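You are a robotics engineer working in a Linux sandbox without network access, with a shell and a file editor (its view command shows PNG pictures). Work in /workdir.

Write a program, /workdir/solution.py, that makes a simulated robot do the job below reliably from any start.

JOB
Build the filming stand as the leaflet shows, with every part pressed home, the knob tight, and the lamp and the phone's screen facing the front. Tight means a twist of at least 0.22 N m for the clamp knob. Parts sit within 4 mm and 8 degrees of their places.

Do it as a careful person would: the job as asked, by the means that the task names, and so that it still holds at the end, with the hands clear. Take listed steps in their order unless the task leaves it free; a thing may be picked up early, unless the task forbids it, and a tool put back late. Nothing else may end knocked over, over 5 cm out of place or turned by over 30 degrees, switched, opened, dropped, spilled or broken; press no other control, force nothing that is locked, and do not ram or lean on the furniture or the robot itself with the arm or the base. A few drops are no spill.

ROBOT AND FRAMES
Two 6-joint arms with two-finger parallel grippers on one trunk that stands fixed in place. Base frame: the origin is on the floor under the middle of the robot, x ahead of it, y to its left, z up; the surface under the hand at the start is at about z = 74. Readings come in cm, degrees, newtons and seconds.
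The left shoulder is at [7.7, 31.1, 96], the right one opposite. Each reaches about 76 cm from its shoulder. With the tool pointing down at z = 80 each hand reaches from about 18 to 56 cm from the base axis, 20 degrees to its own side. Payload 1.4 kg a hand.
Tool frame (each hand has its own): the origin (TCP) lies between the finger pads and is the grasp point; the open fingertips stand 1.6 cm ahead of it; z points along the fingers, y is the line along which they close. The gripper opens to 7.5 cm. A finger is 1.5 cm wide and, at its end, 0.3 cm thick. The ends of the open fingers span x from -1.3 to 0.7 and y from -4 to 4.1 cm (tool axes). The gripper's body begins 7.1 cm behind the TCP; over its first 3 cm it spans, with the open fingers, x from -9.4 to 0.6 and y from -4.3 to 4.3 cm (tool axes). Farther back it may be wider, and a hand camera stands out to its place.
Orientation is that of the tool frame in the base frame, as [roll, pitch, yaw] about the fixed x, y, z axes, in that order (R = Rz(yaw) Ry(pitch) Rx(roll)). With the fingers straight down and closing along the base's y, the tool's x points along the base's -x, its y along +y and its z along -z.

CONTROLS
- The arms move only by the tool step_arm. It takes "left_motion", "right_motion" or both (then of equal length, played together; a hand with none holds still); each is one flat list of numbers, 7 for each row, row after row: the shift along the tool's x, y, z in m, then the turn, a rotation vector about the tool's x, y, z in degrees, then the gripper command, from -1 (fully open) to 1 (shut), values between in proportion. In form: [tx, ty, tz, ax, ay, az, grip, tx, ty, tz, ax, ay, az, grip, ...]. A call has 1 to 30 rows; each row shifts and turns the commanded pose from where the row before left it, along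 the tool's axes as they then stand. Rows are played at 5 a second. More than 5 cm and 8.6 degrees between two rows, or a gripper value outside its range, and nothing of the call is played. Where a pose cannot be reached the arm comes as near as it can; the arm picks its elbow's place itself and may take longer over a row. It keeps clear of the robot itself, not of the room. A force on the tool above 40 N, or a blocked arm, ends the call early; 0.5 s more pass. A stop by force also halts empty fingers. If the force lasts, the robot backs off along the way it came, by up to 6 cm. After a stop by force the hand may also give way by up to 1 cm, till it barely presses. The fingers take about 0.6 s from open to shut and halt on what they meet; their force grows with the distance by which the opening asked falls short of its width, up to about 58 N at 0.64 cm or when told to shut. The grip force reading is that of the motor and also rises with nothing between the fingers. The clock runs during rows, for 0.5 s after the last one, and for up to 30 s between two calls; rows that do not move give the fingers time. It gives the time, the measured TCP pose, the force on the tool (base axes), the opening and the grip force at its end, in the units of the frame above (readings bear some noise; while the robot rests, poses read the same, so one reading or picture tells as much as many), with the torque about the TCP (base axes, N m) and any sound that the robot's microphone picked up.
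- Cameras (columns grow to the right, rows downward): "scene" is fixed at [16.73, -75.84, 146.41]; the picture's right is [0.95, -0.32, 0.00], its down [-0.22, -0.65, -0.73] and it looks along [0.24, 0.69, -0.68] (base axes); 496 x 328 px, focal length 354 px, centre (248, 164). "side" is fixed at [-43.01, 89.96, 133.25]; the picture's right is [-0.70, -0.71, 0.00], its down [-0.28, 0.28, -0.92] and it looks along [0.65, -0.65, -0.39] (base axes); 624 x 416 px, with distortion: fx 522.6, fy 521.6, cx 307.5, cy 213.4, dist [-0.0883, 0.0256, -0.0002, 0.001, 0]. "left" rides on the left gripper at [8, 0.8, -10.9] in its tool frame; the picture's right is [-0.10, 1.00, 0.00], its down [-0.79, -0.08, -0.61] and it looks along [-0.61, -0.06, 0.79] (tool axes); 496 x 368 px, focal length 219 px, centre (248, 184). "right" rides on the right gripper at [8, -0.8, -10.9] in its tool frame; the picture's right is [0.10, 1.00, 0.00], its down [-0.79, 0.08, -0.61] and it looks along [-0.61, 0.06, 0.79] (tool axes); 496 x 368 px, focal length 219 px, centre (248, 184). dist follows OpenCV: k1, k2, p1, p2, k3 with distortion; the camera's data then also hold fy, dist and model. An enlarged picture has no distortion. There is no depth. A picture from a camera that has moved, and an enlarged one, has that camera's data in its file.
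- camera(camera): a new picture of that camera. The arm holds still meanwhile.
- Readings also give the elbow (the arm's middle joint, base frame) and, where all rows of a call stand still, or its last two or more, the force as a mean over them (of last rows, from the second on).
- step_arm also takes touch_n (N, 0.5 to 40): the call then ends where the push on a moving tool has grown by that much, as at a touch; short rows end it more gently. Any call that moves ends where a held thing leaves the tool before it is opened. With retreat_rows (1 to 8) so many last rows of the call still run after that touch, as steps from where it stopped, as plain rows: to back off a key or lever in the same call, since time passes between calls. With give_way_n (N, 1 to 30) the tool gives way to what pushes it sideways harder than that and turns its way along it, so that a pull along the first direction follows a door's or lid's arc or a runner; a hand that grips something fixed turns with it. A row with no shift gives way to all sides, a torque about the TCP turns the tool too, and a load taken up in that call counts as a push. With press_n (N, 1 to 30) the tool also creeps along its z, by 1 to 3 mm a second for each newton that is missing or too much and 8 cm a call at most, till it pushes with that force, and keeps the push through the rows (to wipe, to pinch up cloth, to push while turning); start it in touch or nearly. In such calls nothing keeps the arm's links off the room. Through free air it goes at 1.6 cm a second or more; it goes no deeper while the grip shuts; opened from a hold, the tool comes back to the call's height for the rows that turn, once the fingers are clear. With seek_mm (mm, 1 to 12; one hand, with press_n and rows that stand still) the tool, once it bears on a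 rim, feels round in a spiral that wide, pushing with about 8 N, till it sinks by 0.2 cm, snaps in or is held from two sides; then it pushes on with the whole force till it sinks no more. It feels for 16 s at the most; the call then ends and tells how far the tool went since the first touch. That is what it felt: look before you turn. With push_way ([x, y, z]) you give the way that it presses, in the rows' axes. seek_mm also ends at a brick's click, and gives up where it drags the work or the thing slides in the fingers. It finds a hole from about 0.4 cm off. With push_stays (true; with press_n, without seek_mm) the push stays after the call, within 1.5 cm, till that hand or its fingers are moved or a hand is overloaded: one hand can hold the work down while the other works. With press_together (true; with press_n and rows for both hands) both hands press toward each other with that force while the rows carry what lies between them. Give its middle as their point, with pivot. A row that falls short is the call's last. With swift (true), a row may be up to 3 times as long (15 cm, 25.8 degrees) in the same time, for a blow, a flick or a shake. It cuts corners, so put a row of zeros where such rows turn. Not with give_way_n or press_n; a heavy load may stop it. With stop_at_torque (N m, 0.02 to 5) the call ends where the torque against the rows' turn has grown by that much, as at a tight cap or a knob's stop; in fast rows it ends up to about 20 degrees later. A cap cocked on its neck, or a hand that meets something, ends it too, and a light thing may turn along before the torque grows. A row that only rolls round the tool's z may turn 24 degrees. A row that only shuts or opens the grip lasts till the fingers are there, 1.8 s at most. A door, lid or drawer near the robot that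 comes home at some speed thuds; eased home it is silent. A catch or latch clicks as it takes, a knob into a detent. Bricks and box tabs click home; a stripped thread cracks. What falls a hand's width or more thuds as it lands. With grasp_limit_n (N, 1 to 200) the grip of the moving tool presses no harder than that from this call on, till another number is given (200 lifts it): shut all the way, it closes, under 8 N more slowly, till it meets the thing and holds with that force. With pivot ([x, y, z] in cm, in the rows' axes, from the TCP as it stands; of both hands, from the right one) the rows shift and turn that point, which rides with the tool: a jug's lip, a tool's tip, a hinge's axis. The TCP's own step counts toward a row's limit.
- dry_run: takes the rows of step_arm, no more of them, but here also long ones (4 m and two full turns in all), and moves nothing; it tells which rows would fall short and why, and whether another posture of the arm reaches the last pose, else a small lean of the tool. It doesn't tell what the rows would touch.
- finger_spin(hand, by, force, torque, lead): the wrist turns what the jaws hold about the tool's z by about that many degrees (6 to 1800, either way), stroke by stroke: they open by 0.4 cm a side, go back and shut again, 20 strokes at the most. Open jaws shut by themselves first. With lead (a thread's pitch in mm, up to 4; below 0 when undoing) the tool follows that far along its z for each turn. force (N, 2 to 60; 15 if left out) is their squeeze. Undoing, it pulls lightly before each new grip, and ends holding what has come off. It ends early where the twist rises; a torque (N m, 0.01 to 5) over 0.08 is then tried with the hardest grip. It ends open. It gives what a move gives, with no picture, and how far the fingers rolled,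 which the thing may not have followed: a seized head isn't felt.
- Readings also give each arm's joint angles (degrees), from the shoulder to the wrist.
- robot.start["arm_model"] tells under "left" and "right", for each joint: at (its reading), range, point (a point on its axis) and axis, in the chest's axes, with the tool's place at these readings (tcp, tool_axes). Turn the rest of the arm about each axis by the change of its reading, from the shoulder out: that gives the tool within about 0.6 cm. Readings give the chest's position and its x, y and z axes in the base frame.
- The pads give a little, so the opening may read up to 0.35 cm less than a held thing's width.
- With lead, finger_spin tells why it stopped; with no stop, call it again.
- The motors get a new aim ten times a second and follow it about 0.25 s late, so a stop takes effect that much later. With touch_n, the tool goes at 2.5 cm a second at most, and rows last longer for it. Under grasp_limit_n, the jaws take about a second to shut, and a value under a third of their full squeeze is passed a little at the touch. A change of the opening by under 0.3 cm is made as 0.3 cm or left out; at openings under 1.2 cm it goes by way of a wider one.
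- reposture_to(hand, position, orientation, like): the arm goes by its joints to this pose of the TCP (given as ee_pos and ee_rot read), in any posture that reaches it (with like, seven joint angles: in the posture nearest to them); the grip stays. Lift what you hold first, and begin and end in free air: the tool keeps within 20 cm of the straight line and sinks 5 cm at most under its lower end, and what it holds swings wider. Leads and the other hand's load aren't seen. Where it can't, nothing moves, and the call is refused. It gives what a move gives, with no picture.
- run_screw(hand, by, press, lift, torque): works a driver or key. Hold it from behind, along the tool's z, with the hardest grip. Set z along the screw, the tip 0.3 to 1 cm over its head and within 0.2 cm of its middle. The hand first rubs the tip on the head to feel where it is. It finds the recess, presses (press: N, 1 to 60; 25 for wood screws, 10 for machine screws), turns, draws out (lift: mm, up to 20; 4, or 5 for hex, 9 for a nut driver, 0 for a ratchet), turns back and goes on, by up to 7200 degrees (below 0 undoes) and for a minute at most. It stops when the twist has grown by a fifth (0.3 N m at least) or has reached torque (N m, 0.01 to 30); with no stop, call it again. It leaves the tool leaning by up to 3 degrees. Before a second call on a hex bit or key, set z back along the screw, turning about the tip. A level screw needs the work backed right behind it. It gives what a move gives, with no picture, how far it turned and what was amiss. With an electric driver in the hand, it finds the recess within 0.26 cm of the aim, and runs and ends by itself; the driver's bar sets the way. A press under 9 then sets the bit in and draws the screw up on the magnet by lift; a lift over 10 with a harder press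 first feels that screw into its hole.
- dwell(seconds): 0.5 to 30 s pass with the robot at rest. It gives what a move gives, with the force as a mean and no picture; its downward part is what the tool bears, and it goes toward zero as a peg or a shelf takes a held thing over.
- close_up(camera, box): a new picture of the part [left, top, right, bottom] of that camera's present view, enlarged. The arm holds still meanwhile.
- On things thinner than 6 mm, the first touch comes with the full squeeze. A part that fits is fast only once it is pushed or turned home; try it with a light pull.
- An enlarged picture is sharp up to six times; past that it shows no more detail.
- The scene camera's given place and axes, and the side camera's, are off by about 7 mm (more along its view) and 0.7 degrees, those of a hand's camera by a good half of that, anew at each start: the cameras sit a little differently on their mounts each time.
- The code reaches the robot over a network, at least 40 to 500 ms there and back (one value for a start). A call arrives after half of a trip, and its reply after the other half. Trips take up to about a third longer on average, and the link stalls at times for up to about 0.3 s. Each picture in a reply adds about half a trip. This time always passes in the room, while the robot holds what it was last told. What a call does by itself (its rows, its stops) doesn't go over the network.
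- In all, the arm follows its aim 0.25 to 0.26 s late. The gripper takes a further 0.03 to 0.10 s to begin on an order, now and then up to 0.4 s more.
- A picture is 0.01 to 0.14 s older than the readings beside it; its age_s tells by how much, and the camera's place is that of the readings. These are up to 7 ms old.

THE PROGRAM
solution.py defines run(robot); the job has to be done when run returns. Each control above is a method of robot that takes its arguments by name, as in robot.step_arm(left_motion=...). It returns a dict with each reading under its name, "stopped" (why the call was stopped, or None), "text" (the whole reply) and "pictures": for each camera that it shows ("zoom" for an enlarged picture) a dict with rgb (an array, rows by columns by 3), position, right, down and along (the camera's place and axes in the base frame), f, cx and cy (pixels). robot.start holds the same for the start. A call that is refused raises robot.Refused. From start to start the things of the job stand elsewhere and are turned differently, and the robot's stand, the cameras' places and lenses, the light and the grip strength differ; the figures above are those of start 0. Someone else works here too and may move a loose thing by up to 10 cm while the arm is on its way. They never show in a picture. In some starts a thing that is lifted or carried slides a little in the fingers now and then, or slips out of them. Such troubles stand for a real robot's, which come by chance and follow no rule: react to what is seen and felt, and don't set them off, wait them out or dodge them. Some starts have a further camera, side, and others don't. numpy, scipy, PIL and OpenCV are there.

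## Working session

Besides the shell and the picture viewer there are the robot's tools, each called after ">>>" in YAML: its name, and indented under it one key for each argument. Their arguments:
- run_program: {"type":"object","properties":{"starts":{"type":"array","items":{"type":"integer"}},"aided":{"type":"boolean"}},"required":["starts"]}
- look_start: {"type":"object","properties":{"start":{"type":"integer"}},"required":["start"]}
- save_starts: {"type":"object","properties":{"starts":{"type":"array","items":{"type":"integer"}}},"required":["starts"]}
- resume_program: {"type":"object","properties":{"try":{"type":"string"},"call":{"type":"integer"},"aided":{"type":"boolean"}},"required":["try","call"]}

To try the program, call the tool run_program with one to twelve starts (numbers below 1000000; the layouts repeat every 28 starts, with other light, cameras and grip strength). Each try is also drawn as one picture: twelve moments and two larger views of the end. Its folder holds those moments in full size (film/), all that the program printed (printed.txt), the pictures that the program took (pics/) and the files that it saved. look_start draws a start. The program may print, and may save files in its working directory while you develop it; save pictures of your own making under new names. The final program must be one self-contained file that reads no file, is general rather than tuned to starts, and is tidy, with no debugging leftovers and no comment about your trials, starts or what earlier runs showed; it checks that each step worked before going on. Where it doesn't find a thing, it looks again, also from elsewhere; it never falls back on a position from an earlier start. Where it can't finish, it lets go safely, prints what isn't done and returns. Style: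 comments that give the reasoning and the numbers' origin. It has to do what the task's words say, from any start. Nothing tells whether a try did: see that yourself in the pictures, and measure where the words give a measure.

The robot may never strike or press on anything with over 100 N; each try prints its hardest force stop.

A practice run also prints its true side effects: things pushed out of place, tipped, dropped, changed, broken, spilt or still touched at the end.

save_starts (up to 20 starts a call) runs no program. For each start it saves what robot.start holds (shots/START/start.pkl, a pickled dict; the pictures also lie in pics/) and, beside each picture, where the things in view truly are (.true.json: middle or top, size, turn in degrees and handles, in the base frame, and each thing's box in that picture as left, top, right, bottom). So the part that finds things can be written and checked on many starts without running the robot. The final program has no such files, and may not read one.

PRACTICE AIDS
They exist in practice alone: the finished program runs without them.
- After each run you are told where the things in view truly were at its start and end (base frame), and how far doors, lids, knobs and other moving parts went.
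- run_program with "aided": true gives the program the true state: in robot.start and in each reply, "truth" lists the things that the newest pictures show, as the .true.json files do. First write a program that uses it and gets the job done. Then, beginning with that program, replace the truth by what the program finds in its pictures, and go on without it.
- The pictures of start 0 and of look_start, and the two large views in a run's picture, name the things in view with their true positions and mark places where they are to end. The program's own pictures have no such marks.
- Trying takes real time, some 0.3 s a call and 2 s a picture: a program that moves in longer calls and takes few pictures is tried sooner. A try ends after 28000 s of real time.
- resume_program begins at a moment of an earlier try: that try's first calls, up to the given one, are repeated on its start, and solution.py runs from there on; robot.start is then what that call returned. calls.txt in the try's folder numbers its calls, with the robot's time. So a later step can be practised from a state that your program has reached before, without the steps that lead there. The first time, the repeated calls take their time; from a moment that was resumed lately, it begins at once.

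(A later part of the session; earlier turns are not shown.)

```bash
cd /workdir && cat src/j_scout.py src/f_arm.py
```

```text
from i_search import *

# --------------------------------------------------------------------------------------
# Where to look: over the whole table at first, then closely at each thing before it is taken.
# --------------------------------------------------------------------------------------
LANDMARKS = [PARTS_BLOCK, PHONE_BLOCK, BASE, LONG_ARM, MEDIUM_ARM, SHORT_ARM]
SMALL_PARTS = [PHONE, KNOB, SLEEVE, SLEEVE, SLEEVE, WINDSCREEN, REMOTE, LAMP, CRADLE, COLUMN, MICROPHONE]
FAINT = 0.12  # true fits score 0.2 to 0.6, chance ones seldom over 0.15
# Points in the board's frame at which the hands' cameras are aimed; each sees some 15 cm round its point.
STATIONS = [(-35, 11), (-33, -11), (-11, -11), (-11, 11), (11, 11), (11, -11), (33, -11), (35, 11)]


def patch_of_table(T, wide, deep):
    return apply(T, [(x * wide / 2, y * deep / 2, z) for x in (-1, 1) for y in (-1, 1) for z in (0, 3)])


class Scout:
    def __init__(self, bench):
        self.bench = bench

    def scene_tiles(self):
        """Enlarged pictures of the board and the table round it, from the fixed camera."""
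        return [self.bench.picture("scene", patch_of_table(self.bench.board.T @ shift(x, y), 36, 25))
                for x in (-36, 0, 36) for y in (-11, 14)]

    def hand_views(self, points, avoid=(), margin=16):
        bench, views = self.bench, []
        for point in points:
            try:
                arm = bench.go_look(point, 38, avoid)
                views.append(bench.keep(bench.picture(arm.side, point[None], margin)))
            except Trouble as trouble:
                print(f"Leaving out a view: {trouble}.")
        return views

    def stations(self, further=1.0):
        return apply(self.bench.board.T, [(further * x, further * y, 0) for x, y in STATIONS])

    def locate_board(self):
        bench = self.bench
        for name in sorted(bench.eyes.keys() - SIDES):
            search = Search(bench, [bench.picture(name)])
            share, T = find_board(search.clues[0])
            if share > 0.3:
                result = fit([search.clues[0].view], [(WORK_BOARD.shape, np.eye(4))], T, spread(0.8, 0.8, 0.2, 0.3, 0.3, 1))
                return search.adopt(WORK_BOARD, result)
        raise Trouble("the work board is not to be seen")

    def survey(self):
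        bench = self.bench
        bench.things = []
        # Until the things are known, the arms keep above the tallest, a column standing in its block.
        tallest = BOARD - TABLE + 16.1
        bench.unseen = [(Shape(box(70, 160, 0, tallest, "black"), None), shift(52, 0, TABLE))]
        for arm in bench.arms.values():
            bench.calibrate_eye(arm)
            bench.park(arm)
        board = self.locate_board()
        leaflet_zone = Shape(box(120, 20, 0, 27, "black", (0, 38)), None), board.T
        bench.unseen = [(Shape(box(120, 44, 0, tallest, "black", (0, 8)), None), board.T), leaflet_zone]
        views = self.scene_tiles()
        if bench.picture("scene").unhidden(self.stations(), []).mean() < 0.8:
            # A parked arm is in the camera's way; stretched forward, it hides another part of the board.
            arm = bench.arms["left" if bench.eyes["scene"].T[1, 3] > 0 else "right"]
            bench.go(arm, shift(*foot(arm.side)) @ shift(24, 0, 4) @ turn(Y, 180))
            views += self.scene_tiles()
        search = Search(bench, views)
        missing = search.collect(LANDMARKS, 0.33)
        views = self.hand_views(self.stations())
        # The large things place the hands' cameras, whose views then show more large things.
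        for least in (0.25, 0.15):
            views = search.admit(views)
            missing = search.collect(missing, least)
        search.admit(views)
        self.clear_up(search, search.collect(missing + [LEAFLET] + SMALL_PARTS, FAINT))
        bench.unseen = [] if bench.all(LEAFLET) else [leaflet_zone]
        for thing in bench.things:
            if thing is not board:
                bench.lay(thing)

    def clear_up(self, search, missing):
        """Take closer views of what is in doubt, and wider ones while something is missing; then seek both anew."""
        bench = self.bench
        for further in (1.3, 0.6, 1.0):
            doubtful = [t for t in bench.things if not t.sure and t.kind not in (WORK_BOARD, LEAFLET)]
            lacking = set(missing) - {LEAFLET}
            if not lacking and (further == 1.0 or not doubtful):
                break
            for point, margin in [(t.middle, t.shape.reach + 5) for t in doubtful] + [(p, 16) for p in self.stations(further) if lacking]:
                eyes = [clue.view.camera[:3, 3] for clue in search.clues if clue.view.holds(clue.view.project(point), 40)]
                search.admit(self.hand_views([point], eyes[-2:], margin))
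            bench.things = [t for t in bench.things if t not in doubtful]
            missing = search.collect(missing + [t.kind for t in doubtful], FAINT)

    def look_for(self, thing, views, doubted=()):
        """Seek a thing in some views and believe a fair fit; the doubted things are not taken as known."""
        bench, known = self.bench, self.bench.things
        bench.things = [t for t in known if t is not thing and t not in doubted and not bench.rides_on(t, thing)]
        try:
            search = Search(bench, views, thing.tumbled)
            result = search.best(thing.kind, thing.T)
            if result.score > FAINT:
                search.adopt(thing.kind, result, thing)
                bench.lay(thing)
        finally:
            bench.things = known
        return result

    def confirm(self, thing):
        """Look at a thing from near, and from further sides while it is not clear how it lies."""
        bench, kind, views = self.bench, thing.kind, []
        while len(views) < 3:
            arm = bench.go_look(thing.middle, 21 + kind.shape.reach / 2, [view.camera[:3, 3] for view in views])
            views.append(bench.keep(bench.picture(arm.side, thing.corners, 4)))
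            bench.observe(views[-1], thing, 0.5, NUDGE if len(views) == 1 else None)
            result = self.look_for(thing, views)
            if result.score > 0.25 and result.clear or result.score < FAINT and len(views) > 1:
                break
        return result.score > FAINT

    def seek(self, thing):
        """Find a thing that is not where it was thought to be: nearby at first, then anywhere, then from other sides."""
        bench, here, eyes = self.bench, np.r_[thing.middle[:2], BOARD], []
        for points in ([here], self.stations(), self.stations(1.3)):
            views = self.hand_views(points, eyes)
            eyes += [view.camera[:3, 3] for view in views]
            for arm in bench.arms.values():
                bench.park(arm)
            views += self.scene_tiles() if len(points) > 1 else [bench.picture("scene", patch_of_table(shift(*here), 28, 28))]
            # What has only been seen from afar may be this very thing, taken for another.
            doubted = [t for t in bench.things if not (t.checked or t.sure) and t.kind in SMALL_PARTS and t.kind is not thing.kind]
            for others in ([], doubted)[:1 + bool(doubted)]:
                if self.look_for(thing, views, others).score > FAINT and self.confirm(thing):
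                    return True
        return False

    def inspect(self, thing):
        """Make sure of where and how a loose thing lies."""
        if not (thing.checked or self.confirm(thing) or self.seek(thing)):
            raise Trouble(f"the {thing.name} is nowhere to be seen")
        thing.checked, thing.tumbled = True, False

    def missing(self, kind):
        """Seek a thing that has not been seen at all."""
        thing = Thing(kind, self.bench.room, self.bench.board.T @ kind.rests[0], spread(2, 2, 2, 5, 5, 5))
        self.bench.things.append(thing)
        if not self.seek(thing):
            self.bench.things.remove(thing)
            raise Trouble(f"no {kind.name} is to be seen")
        thing.checked = True
        return thing
from e_belief import *

# --------------------------------------------------------------------------------------
# One arm. Its joints are springs with dry friction, so it is commanded joint by joint: a
# moving joint is led by its friction, and a force is asked for as a stretch of the springs.
# The figures are per joint, measured by moving the arm to and fro and pressing on the table.
# --------------------------------------------------------------------------------------
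FRICTION = np.array([0.38, 0.38, 0.38, 0.6, 0.62, 0.6])  # degrees of stretch at which an unloaded joint slips
STIFFNESS = np.radians([80, 80, 80, 10, 10, 10])         # N m for each degree of stretch
FLEX = np.array([0, 0.05, 0.02, 0.5, 0.7, 0.45])         # unread degrees for each N m of load
BACKLASH = np.array([0.16, 0.06, 0.02, 0.045, 0.05, 0.04])
WOBBLE = np.eye(6) * 0.1 ** 2                            # what these leave unexplained
WIDEST = 7.5


class Trouble(Exception):
    """A step did not go as planned."""


def camera_pose(picture):
    u, _, v = np.linalg.svd(np.array([picture["right"], picture["down"], picture["along"]]).T)
    return pose(u @ v, picture["position"])


class Arm:
    """Also the frame of its tool. Joint angles are always those that the motors read."""

    def __init__(self, robot, side, room):
        self.robot, self.side, self.belief = robot, side, room.belief
        self.offsets = self.belief.add(np.diag([0.4, 0.5, 0.5, 2.5, 1.0, 1.8]) ** 2)
        self.flex = self.belief.add(np.diag(0.3 * FLEX + 0.01) ** 2)
        self.wobble = self.belief.add(WOBBLE)
        self.root = Frame(room, shift(*foot(side)), spread(1.0, 0.3, 0.4, 0.4, 0.7, 0.1))
        self.load, self.opening, self.slack, self.snapped = None, WIDEST, np.zeros(6), False
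        self.q = inverse(self._read_pose(robot.start), side)
        self.take(robot.start)
        self.mount = inv(self._read_pose(robot.start)) @ camera_pose(robot.start["pictures"][side])
        self.eye = Frame(self, self.mount, spread(0.4, 0.3, 0.45, 0.3, 0.3, 0.3))
        self.aim = None  # the commanded joint angles, while they are known

    # ---- where the arm truly is

    def _weight(self, q):
        return gravity_torques(chain(q, self.side), self.load.kind.mass if self.load else 0.0)

    def _error(self, q):
        x = self.belief.x
        return x[self.offsets] + x[self.wobble] + (FLEX + x[self.flex]) * self._weight(q) - self.slack

    def frames(self, q):
        return self.root.T @ shift(*-foot(self.side)) @ chain(q + self._error(q), self.side)

    def joints(self, T, rough=False):
        """The readings at which the tool truly has this pose (or each of many)."""
        q = inverse(shift(*foot(self.side)) @ inv(self.root.T) @ T, self.side)
        return q - (self.belief.x[self.offsets] if rough else self._error(q))

    @property
    def T(self):
        key = self.q.tobytes(), self.slack.tobytes(), self.belief.x[:self.root.slot.stop].tobytes(), self.load
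        if getattr(self, "_key", None) != key:
            self._key, self._frames = key, self.frames(self.q)
        return self._frames[6]

    def jacobian(self, point):
        H, J = self.root.jacobian(point), joint_twists(self.frames(self.q), point)
        H[:, self.offsets], H[:, self.wobble], H[:, self.flex] = J, J, J * self._weight(self.q)
        return H

    # ---- readings

    def _read_pose(self, reply):
        return euler_pose(reply[self.side + "_ee_pos"], reply[self.side + "_ee_rot"])

    def take(self, reply, way=()):
        self.reply, self.width = reply, reply[self.side + "_width"]
        self.snapped |= "snap" in str(reply.get("heard"))
        self.moved_to(self._read_pose(reply), way)

    def moved_to(self, read_pose, way=()):
        """Note new readings; the way there tells on which side of its backlash each joint lies."""
        q = inverse(read_pose, self.side)
        self.slack = np.clip(self.slack + q - self.q, -BACKLASH, BACKLASH)
        for passed in way:
            self.slack = np.where(np.abs(q - passed) > 0.8, BACKLASH * np.sign(q - passed), self.slack)
        self.belief.fade(self.wobble, math.exp(-norm(q - self.q) / 40), WOBBLE)
        self.q = q

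    # ---- commands

    def resync(self):
        """Make the command known again, and free of any push, by commanding the pose that is read."""
        T = forward(self.rest(self.q), self.side)
        try:
            self.take(self.robot.reposture_to(hand=self.side, position=T[:3, 3].tolist(), orientation=euler_angles(T).tolist()))
            self.aim = inverse(T, self.side)
        except self.robot.Refused:
            self.aim = self.rest(self.q)

    def rest(self, q, force=(0, 0, 0)):
        """The command under which the arm stays at q, bears its load and exerts a force at the TCP."""
        frames = chain(q, self.side)
        weight = 9.81 * self.load.kind.mass if self.load else 0.0
        return q + torques(frames, frames[..., 6, :3, 3], np.asarray(force) + weight * Z) / STIFFNESS

    def friction(self, q):
        """The stretch that keeps each joint sliding; it grows by an eighth of the joint's load."""
        return FRICTION + np.abs(self._weight(q)) / 8 / STIFFNESS

    def play(self, aims, **options):
        """Command these joint angles, one row each. False if the robot stopped short."""
        if self.aim is None:
            self.resync()
        poses = forward(np.vstack([self.aim, aims]), self.side)
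        steps = []
        for A, B in zip(poses, poses[1:]):
            far, angle = apart(A, B)
            between_rows = slide(A, B, max(1, math.ceil(max(far / 4.8, angle / 8.3))))
            steps += list(inv(between_rows[:-1]) @ between_rows[1:])
        grip = 1 - 2 * self.opening / WIDEST
        rows = [[*D[:3, 3] / 100, *np.degrees(rotvec(D[:3, :3])), grip] for D in steps]
        way = [self.q] + list(aims[:-3])
        for first in range(0, len(rows), 30):
            reply = self.robot.step_arm(**{self.side + "_motion": np.ravel(rows[first:first + 30]).tolist()}, **options)
            self.take(reply, way if first + 30 >= len(rows) else ())
            short = reply["stopped"] or any("out of reach" in key for key in reply)
            self.aim = np.array(aims[-1]) if not short else self.q if "now the measured one" in str(reply["stopped"]) else None
            if self.load and self.width < 0.4:
                self.aim = None
                raise Trouble(f"the {self.load.name} slipped out of the hand")
            if short:
                return False
        return True

    def follow(self, way, speed=1.0, force=(0, 0, 0), **options):
        """Go through joint waypoints, easing in and out; at speed 1 a row is 3.5 cm or 6 degrees."""
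        way = np.vstack([self.q, way])
        poses = forward(way, self.side)
        lengths = [max(far / 3.5, angle / 6, np.abs(b - a).max() / 6) + 1e-6
                   for a, b, A, B in zip(way, way[1:], poses, poses[1:]) for far, angle in [apart(A, B)]]
        marks, stops = np.r_[0, np.cumsum(lengths)], [0.0]
        while stops[-1] < marks[-1]:
            done = stops[-1]
            stops.append(done + min(speed, 0.25 + 0.6 * done, 0.08 + 0.4 * (marks[-1] - done)))
        Q = np.array([np.interp(stops, marks, joint) for joint in way.T]).T
        # A joint is led only while it has further to go than its shortest slip.
        pace = np.diff(Q, axis=0)
        lead = self.friction(Q[1:]) * np.sign(pace) * (np.abs(pace) > 0.01) * (np.ptp(Q, axis=0) > 0.25)
        arrived = self.play(self.rest(Q[1:], force) + lead, **options)
        if not arrived and self.load and self.load.kind.soft and "left the tool" in str(self.reply["stopped"]):
            # The robot takes the give of foam for a lost load, so the way is taken up again from there.
            rest = Q[2 + np.abs(Q[1:] - self.q).max(1).argmin():]
            return not len(rest) or self.follow(rest, speed, force, **options)
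        return arrived

    def line(self, T, speed=0.4, **options):
        """Take the tool to a pose on a straight line."""
        return self.follow(self.joints(slide(self.T, T, 1 + int(apart(self.T, T)[0]))[1:]), speed, **options)

    def settle(self, T, point, allowed, tries=6):
        """Bring the tool to a pose. allowed: the covariance of a harmless error about the point.

        A joint slips by no less than 0.3 degrees and stops some 0.12 degrees from its aim, so
        each try moves only those few joints that promise the smallest error.
        """
        weights = inv(np.linalg.cholesky(allowed))
        boost = np.zeros(6)
        for _ in range(tries + 1):
            error = weights @ lever(point - self.T[:3, 3]) @ between(self.T, T)
            if norm(error) < 1 or _ == tries:
                break
            J = weights @ joint_twists(self.frames(self.q), point)
            best = norm(error) ** 2, np.zeros(6)
            for chosen in map(np.array, itertools.product((0, 1), repeat=6)):
                step = np.linalg.solve((J * chosen).T @ (J * chosen) + 0.01 * np.eye(6), (J * chosen).T @ error)
                step = np.sign(step) * np.maximum(np.abs(step), 0.3) * chosen
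                left = norm(J @ step - error) ** 2 + ((0.12 * J * chosen) ** 2).sum()
                best = min(best, (left, step), key=lambda option: option[0])
            step, before = best[1], self.q
            if not step.any():
                break
            self.play([self.rest(self.q + step) + np.sign(step) * (self.friction(self.q) + boost)] * 2)
            boost = np.where((step != 0) & (np.abs(self.q - before) < 0.1), boost + 0.22, 0)
        return norm(error)

    def grip(self, opening):
        """Work the fingers, and wait until they are there or bear on something."""
        self.opening = float(np.clip(opening, 0, WIDEST))
        for _ in range(4):
            self.play([self.rest(self.q)])
            if abs(self.width - self.opening) < 0.3 or self.width > self.opening and self.reply[self.side + "_gripper_force"] > 20:
                break
```

```bash
cd /workdir && cat l2; ./l2 74 "" "tap\[|width|direct|in hand" 170 | head -150
```

```text
#!/bin/bash
# l2 start [from-pattern] : condensed log
cd /workdir; d=$(ls -d runs/* | grep "start$1\$" | tail -1); echo $d; awk "/${2:-.}/{f=1} f" $d/log.txt | grep -v "${3:-^  o[0-9]\|settle\|cands\|CHECK\|^    \|aid.py}" | sed 's/  */ /g; s/\[ /[/g; s/ \]/]/g; s/\([[ -]\)0\./\1./g' | cut -c1-${4:-200}
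runs/042_start74
 adopt work board .00 [46.5 1.9 74.3] tilt 0 1 views
 adopt parts block .59 clear [50.7 -31. 75.7] tilt 0 12 views
 adopt phone block .45 clear [53. -17. 75.7] tilt 0 12 views
 adopt short arm .47 clear [52.4 41.2 75.6] tilt 1 12 views
 adopt long arm .40 clear [59.2 24.8 75.5] tilt 1 12 views
 [22 t=22 cpu=9] collected; missing ['base', 'medium arm']
 adopt medium arm .28 clear [60.3 7.4 75.5] tilt 0 20 views
 [40 t=66 cpu=13] collected; missing ['base']
 adopt base .26 clear [46.4 1.9 76.2] tilt 0 20 views
 [40 t=66 cpu=14] collected; missing []
 adopt leaflet .26 clear [78.1 6.4 88.2] tilt 30 20 views
 adopt sleeve .51 clear [38.7 38.2 75.7] tilt 0 20 views
 adopt sleeve .45 clear [41.6 29.3 75.6] tilt 0 20 views
 adopt clamp knob .37 clear [38.6 -14.7 75.6] tilt 0 20 views
 adopt shutter remote .36 clear [29.7 1.2 75.5] tilt 1 20 views
 adopt microphone .35 clear [64.4 -32.9 75.2] tilt 102 20 views
 adopt lamp .34 [54.8 60.9 77.1] tilt 90 20 views
 adopt sleeve .34 clear [32. 44.1 75.6] tilt 0 20 views
 adopt phone .26 clear [52.2 -15. 78.2] tilt 1 20 views
 adopt column .22 clear [55.6 -38.4 82.5] tilt 0 20 views
 adopt cradle .13 clear [24.5 -3.8 76.4] tilt 113 20 views
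 [40 t=66 cpu=31] collected; missing ['windscreen']
 adopt base .36 clear [46.4 2. 76.2] tilt 0 38 views
 adopt clamp knob .48 clear [39. -14.9 75.4] tilt 0 38 views
 adopt shutter remote .43 clear [30.1 1.1 75.3] tilt 3 38 views
 adopt sleeve .42 clear [32.6 44.1 75.7] tilt 1 38 views
 adopt microphone .41 clear [64.1 -32.7 75.3] tilt 103 38 views
 adopt medium arm .34 clear [60.9 7.3 75.6] tilt 0 38 views
 adopt column .33 clear [55.6 -38.4 82.4] tilt 0 38 views
 adopt lamp .26 clear [47.8 -40.3 75.5] tilt 95 38 views
 adopt phone .24 clear [51.8 -14.4 78.6] tilt 0 38 views
 adopt windscreen .17 clear [33.1 -36.2 76.3] tilt 89 38 views
 adopt cradle .14 clear [79.7 28.2 75.7] tilt 126 38 views
 [88 t=223 cpu=66] collected; missing []
 adopt base .49 clear [46.4 2.1 76.3] tilt 0 45 views
 adopt column .40 clear [55.6 -38.3 82.4] tilt 0 45 views
 adopt medium arm .37 clear [60.9 7.4 75.6] tilt 0 45 views
 adopt lamp .36 clear [47.9 -40.2 75.5] tilt 95 45 views
 adopt cradle .35 clear [52.6 -21.7 75.3] tilt 89 45 views
 adopt phone .28 clear [51.9 -14.2 78.8] tilt 1 45 views
 adopt windscreen .21 [33.5 -36.1 76.2] tilt 89 45 views
 [111 t=327 cpu=88] collected; missing []
CHECKPOINT 111 base
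[111 t=327 cpu=88] STEP base
 o46 [113] base sup .72 n 484 d [-.07 .12 .13 .12 .01 .09] true [46.1, 2.2, 76.3] yaw -92.0 tilt 0 est-true [.28 -.05 .01]
 adopt base .37 clear [46.4 2.2 76.4] tilt 0 1 views
 o47 [115] shutter remote sup .64 n 70 d [.04 -.13 .04 .73 -.44 -.09] true [29.9, 1.4, 75.4] yaw -103.0 tilt 0 est-true [.21 -.21 -.05]
 adopt shutter remote .24 clear [30.1 1.2 75.4] tilt 0 1 views
 o48 [117] shutter remote sup .79 n 79 d [.02 .12 .03 -.16 .2 .04] true [29.9, 1.4, 75.4] yaw -103.0 tilt 0 est-true [.23 -.16 .05]
 adopt shutter remote .38 clear [30.1 1.2 75.5] tilt 0 2 views
[117 t=359 cpu=90] GRASP shutter remote left cost .7 slant 0 at [30.1 1.2 75.5] grip [-. -. 2.25]
 o49 [119] shutter remote sup .93 n 163 d [.09 -.02 .26 -.18 -.35 .08] true [29.9, 1.4, 75.4] yaw -103.0 tilt 0 est-true [.22 -.14 .14]
 settle 1 calls: [.18 .04 -.11 -.06 .09 .25] -> [.05 .04 -.13 -.15 .4 .25]
 settle 2 calls: [.01 .1 -.33 -.25 .15 .24] -> [.01 .08 -.06 .01 .46 .36]
 width 2.92 want 3.0 off [-.02 -.08 .06 -.01 -.46 -.38]
 o50 [127] shutter remote sup .87 n 125 d [-.1 .06 .01 .42 -.14 .16] true [29.7, 1.5, 78.1] yaw -103.0 tilt 0 est-true [.1 -.13 .18]
 in hand [.12 .03 .06 -.43 .41 -.16]
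[127 t=371 cpu=92] PUT [32.4 28.53 74.64]
 o51 [129] shutter remote sup .87 n 125 d [. .02 -.02 .5 .19 .21] true [32.1, 28.3, 77.1] yaw -94.0 tilt 1 est-true [.12 .06 .33]
 settle 0 calls: [.18 .1 -.15 -.34 .11 -.25] -> [.18 .1 -.15 -.34 .11 -.25]
 o52 [134] shutter remote sup .84 n 164 d [-.03 -.01 .31 .12 -.28 -.18] true [31.9, 28.3, 75.4] yaw -94.0 tilt 0 est-true [.08 .12 .05]
[134 t=382 cpu=92] GRASP base left cost 1.1 slant 10 at [46.4 2.2 76.4] grip [-. 2.38 3.09]
 o53 [136] base sup .73 n 627 d [.1 .15 -.18 .17 -.07 .14] true [46.1, 2.2, 76.3] yaw -92.0 tilt 0 est-true [.29 -.01 .08]
 settle 1 calls: [.25 .3 -.17 .14 -.12 .33] -> [.14 .09 -.15 -.47 .24 .22]
 settle 2 calls: [.25 .23 -.01 -.44 .15 .23] -> [.03 .05 . -1.09 .83 .]
 width 3.82 want 3.8 off [-.05 -.05 -.03 1.1 -.81 .03]
 [148 t=415 cpu=93] dragged off [-.08 -.28 . -. . 1.5]
 o54 [150] base sup .74 n 441 d [.11 -.31 .18 .09 . .13] true [36.3, 12.6, 76.3] yaw -89.0 tilt 0 est-true [.32 . .]
 adopt base .36 clear [36.6 12.6 76.4] tilt 0 1 views
CHECKPOINT 150 shutter remote
[150 t=419 cpu=94] STEP shutter remote 
[150 t=419 cpu=94] GRASP shutter remote left cost 1.9 slant 0 at [32. 28.3 75.5] grip [-. -. 2.25]
 o55 [152] shutter remote sup .82 n 163 d [.05 .2 .23 .05 -.25 -.04] true [31.8, 28.4, 75.4] yaw -94.0 tilt 0 est-true [.23 .08 .06]
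 settle 4 calls: [.12 .32 -.06 .02 -.18 -.19] -> [-.02 .09 -.01 .08 .13 .01]
 settle 1 calls: [.13 .07 -.05 .06 -.05 .01] -> [.09 .08 -.03 .07 .03 .09]
 width 2.92 want 3.0 off [-.12 -.1 .02 -.06 .01 -.13]
 o56 [162] shutter remote sup .88 n 121 d [-.06 .03 .06 .1 .89 .24] true [31.6, 28.3, 78.2] yaw -94.0 tilt 0 est-true [.11 .01 .14]
 in hand [-.06 .02 -.02 -.03 .88 -.23]
 direct 1.3
 o57 [164] shutter remote sup .94 n 122 d [-.02 -. .08 -.05 -.62 -.31] true [32.7, 5.6, 79.4] yaw -89.0 tilt 0 est-true [.21 -.13 .08]
[164 t=439 cpu=94] FIT left cost 1.3 slant 0 short .0
 o58 [165] base sup .73 n 376 d [-.01 -.15 -.06 -.12 -.09 .01] true [36.3, 12.6, 76.3] yaw -89.0 tilt 0 est-true [.27 -.09 .07]
 o58 [165] shutter remote sup .82 n 35 d [-.02 -. .04 .11 -.12 -.05] true [32.7, 5.6, 79.4] yaw -89.0 tilt 0 est-true [.21 -.08 .1]
 settle 1 calls: [.32 .17 .03 -.13 -.32 .19] -> [-.01 .13 .06 -.39 .49 .19]
 settle 1 calls: [.21 .09 .1 -.51 -.19 .18] -> [.08 -.02 .09 -.9 .17 .15]
 o59 [170] base sup .74 n 337 d [.04 .01 .1 -.06 -.15 -.19] true [36.3, 12.6, 76.3] yaw -89.0 tilt 0 est-true [.28 -.07 .08]
 o59 [170] shutter remote sup .87 n 59 d [-.02 . .05 -.04 -.1 -.01] true [33.0, 5.7, 77.7] yaw -89.0 tilt 1 est-true [.16 -.03 .21]
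 settle 6 calls: [.13 -.03 -.24 -.98 .1 .06] -> [.04 .03 .07 -1.24 .29 -1.01]
 o60 [177] base sup .73 n 184 d [-.38 .22 .23 .09 .17 .08] true [36.3, 12.6, 76.3] yaw -89.0 tilt 0 est-true [.16 -.04 .06]
 o60 [177] shutter remote sup .00 n 0 d [. . . . . .] true [33.1, 5.7, 77.5] yaw -88.0 tilt 1 est-true [.05 -.05 .07]
 o61 [178] base sup .35 n 579 d [-.02 -.04 -.17 . -.15 -.14] true [36.3, 12.6, 76.3] yaw -89.0 tilt 0 est-true [.16 -.04 .06]
 o61 [178] shutter remote sup .55 n 53 d [.16 -.07 -.13 .38 -.09 .03] true [33.1, 5.7, 77.5] yaw -88.0 tilt 1 est-true [.11 -.07 .04]
 o62 [179] base sup .69 n 292 d [.03 -.01 -.09 .4 -.26 -.13] true [36.3, 12.6, 76.3] yaw -89.0 tilt 0 est-true [.18 -.07 .04]
 o62 [179] shutter remote sup .94 n 123 d [-.01 . .03 -.02 -.14 -.02] true [33.1, 5.7, 77.5] yaw -88.0 tilt 1 est-true [.12 -.08 .09]
 settle 3 calls: [-.02 .02 -.06 -1.28 .29 -1.] -> [-.01 . -.06 -1.27 .28 -.66]
 tap[183] aim [. .] hover [.01 -.01] land [-.12 -.05] h -.46 rot [.8 .3 .3]
 [183 t=455 cpu=95] sink off [-.12 -.05 .14 .8 .27 .27] h .14
 o63 [186] base sup .60 n 245 d [-.07 -.06 .1 .17 .2 -.01] true [36.3, 12.6, 76.3] yaw -89.0 tilt 0 est-true [.18 -.07 .05]
 o64 [187] shutter remote sup .95 n 143 d [-.08 -.07 .21 .03 -.35 .18] true [33.0, 5.7, 76.7] yaw -89.0 tilt 0 est-true [.19 -.08 -.01]
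 [187 t=458 cpu=95] left high .05 true [33.0, 5.7, 76.7] yaw -89.0 tilt 0 est-true [.19 -.08 -.01]
CHECKPOINT 187 column
[187 t=458 cpu=95] STEP column 
 o65 [190] column sup .64 n 306 d [.37 -.2 -.02 -.09 .09 -.31] true [55.4, -38.1, 82.4] yaw 153.0 tilt 0 est-true [.59 -.06 .03]
 adopt column .30 clear [56. -38.2 82.4] tilt 0 1 views
[190 t=470 cpu=96] GRASP column right cost 5.6 slant 30 at [56. -38.2 82.4] grip [-. .35 13.01]
 o66 [192] column sup .61 n 179 d [-.13 -.09 .16 -.31 -.52 .33] true [55.4, -38.1, 82.4] yaw 153.0 tilt 0 est-true [.5 -.07 .1]
 settle 2 calls: [.07 .14 .16 -.16 -.41 .17] -> [.06 -.04 .2 -.64 -.38 -.16]
 settle 5 calls: [-.03 -.24 .02 -.12 .11 -.31] -> [-.01 -.02 -.06 .49 -.29 -.13]
 width 1.94 want 2.0 off [-. .02 .06 -.49 .31 .12]
 o67 [204] column sup .65 n 252 d [-.14 .21 -.03 .74 .19 .22] true [55.1, -38.1, 85.0] yaw 153.0 tilt 1 est-true [.52 -.1 .19]
 in hand [.2 .08 . -.58 .45 -.09]
 direct 4.0
 o68 [207] column sup .69 n 255 d [.01 .02 .01 .39 -.03 .17] true [38.9, 12.4, 88.1] yaw -90.0 tilt 0 est-true [.16 -.28 .27]
[207 t=497 cpu=97] FIT right cost 4.0 slant 30 short .0
 o69 [208] base sup .84 n 164 d [-.03 -.21 .08 -.16 .15 -.16] true [36.3, 12.6, 76.3] yaw -89.0 tilt 0 est-true [.17 -.08 .06]
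 o69 [208] shutter remote sup .00 n 0 d [. . . . . .] true [33.0, 5.7, 76.7] yaw -89.0 tilt 0 est-true [.19 -.09 -.01]
 o69 [208] column sup .69 n 172 d [. .02 -.02 .06 -.03 .13] true [38.9, 12.4, 88.1] yaw -90.0 tilt 0 est-true [.16 -.18 .29]
 settle 4 calls: [-.17 .02 -.35 -.57 .13 .29] -> [.05 -. -.09 -.73 -.22 .44]
 settle 1 calls: [-.13 .12 -.4 -.41 .06 .36] -> [-.07 -. -.31 -.63 .13 -.86]
 o70 [216] base sup .80 n 230 d [-.05 -.07 .05 -.06 .03 .02] true [36.3, 12.6, 76.3] yaw -89.0 tilt 0 est-true [.17 -.08 .06]
 o70 [216] shutter remote sup .00 n 0 d [. . . . . .] true [33.0, 5.7, 76.7] yaw -89.0 tilt 0 est-true [.19 -.09 -.]
 o70 [216] column sup .71 n 171 d [.01 -. -. .09 -.05 .07] true [38.8, 12.7, 86.6] yaw -88.0 tilt 0 est-true [.13 -.21 .31]
 settle 5 calls: [-.39 -.24 -.55 -.83 .58 -.01] -> [-.04 .06 .08 -.43 -.15 .]
 o71 [223] base sup .00 n 0 d [. . . . . .] true [36.3, 12.6, 76.3] yaw -89.0 tilt 0 est-true [.17 -.08 .06]
 o71 [223] shutter remote sup .00 n 0 d [. . . . . .] true [33.0, 5.7, 76.7] yaw -89.0 tilt 0 est-true [.19 -.09 -.]
 o71 [223] column sup .57 n 17 d [.1 -.02 -.09 -.2 .08 -.19] true [38.8, 12.6, 85.9] yaw -89.0 tilt 0 est-true [.25 -.12 .25]
 o72 [224] base sup .31 n 572 d [.13 .51 -.25 -.23 .29 .19] true [36.3, 12.6, 76.3] yaw -89.0 tilt 0 est-true [.17 -.08 .06]
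 o72 [224] shutter remote sup .90 n 58 d [.41 .73 -.19 -.06 .18 -.18] true [33.0, 5.7, 76.7] yaw -89.0 tilt 0 est-true [.29 -.11 .04]
 o72 [224] column sup .74 n 185 d [.03 -.26 -.12 -.65 .07 -.02] true [38.8, 12.6, 85.9] yaw -89.0 tilt 0 est-true [.28 -.16 .15]
 o73 [225] base sup .77 n 373 d [.12 -.05 .1 .28 .06 -.14] true [36.3, 12.6, 76.3] yaw -89.0 tilt 0 est-true [.16 -.11 .04]
 o73 [225] shutter remote sup .00 n 0 d [. . . . . .] true [33.0, 5.7, 76.7] yaw -89.0 tilt 0 est-true [.23 -.11 .05]
 o73 [225] column sup .84 n 238 d [.02 -.05 .07 -.11 -.04 -.13] true [38.8, 12.6, 85.9] yaw -89.0 tilt 0 est-true [.18 -.17 .17]
 settle 0 calls: [. .07 .07 -.07 -.16 .14] -> [. .07 .07 -.07 -.16 .14]
 tap[226] aim [-.01 -.] hover [-.01 -.08] land [-.02 -.17] h -1.14 rot [-.1 .3 -.1]
 [228 t=517 cpu=97] sink off [.08 -.09 .24 .26 -.07 -.07] h .24
 [231 t=520.4] step_arm {} stopped: None {'heard': 'snap'}
 [233 t=523 cpu=98] push snap True lever 4.7
 o74 [236] base sup .84 n 236 d [.12 -.15 .11 -.04 .02 -.14] true [36.3, 12.6, 76.3] yaw -89.0 tilt 0 est-true [.16 -.12 .04]
 o74 [236] shutter remote sup .00 n 0 d [. . . . . .] true [33.0, 5.7, 76.7] yaw -89.0 tilt 0 est-true [.24 -.11 .05]
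 o75 [237] column sup .66 n 167 d [.02 -.13 .22 .29 -.05 .12] true [38.8, 12.6, 83.6] yaw -89.0 tilt 0 est-true [.17 -.12 .1]
 [237 t=525 cpu=98] left high .06 true [38.8, 12.6, 83.6] yaw -89.0 tilt 0 est-true [.17 -.12 .1]
CHECKPOINT 237 sleeve
[237 t=525 cpu=98] STEP sleeve 
 o76 [241] sleeve sup .70 n 111 d [-.21 .04 .1 .39 -. .06] true [41.8, 29.1, 75.5] yaw 50.0 tilt 0 est-true [.26 .13 .02]
 adopt sleeve .26 clear [42.1 29.2 75.6] tilt 1 1 views
[241 t=540 cpu=98] GRASP sleeve left cost 2.9 slant 19 at [42.1 29.2 75.6] grip [.24 . 1.86]
 o77 [243] sleeve sup .82 n 247 d [-.15 -.08 .12 -.67 .32 -.25] true [41.8, 29.1, 75.5] yaw 50.0 tilt 0 est-true [.18 .12 .15]
 settle 0 calls: [.06 .03 -.04 -.3 -.13 -.38] -> [.06 .03 -.04 -.3 -.13 -.38]
 settle 4 calls: [.19 .13 .11 -.07 -.31 .26] -> [-.04 .08 -.03 -.43 .01 .42]
```

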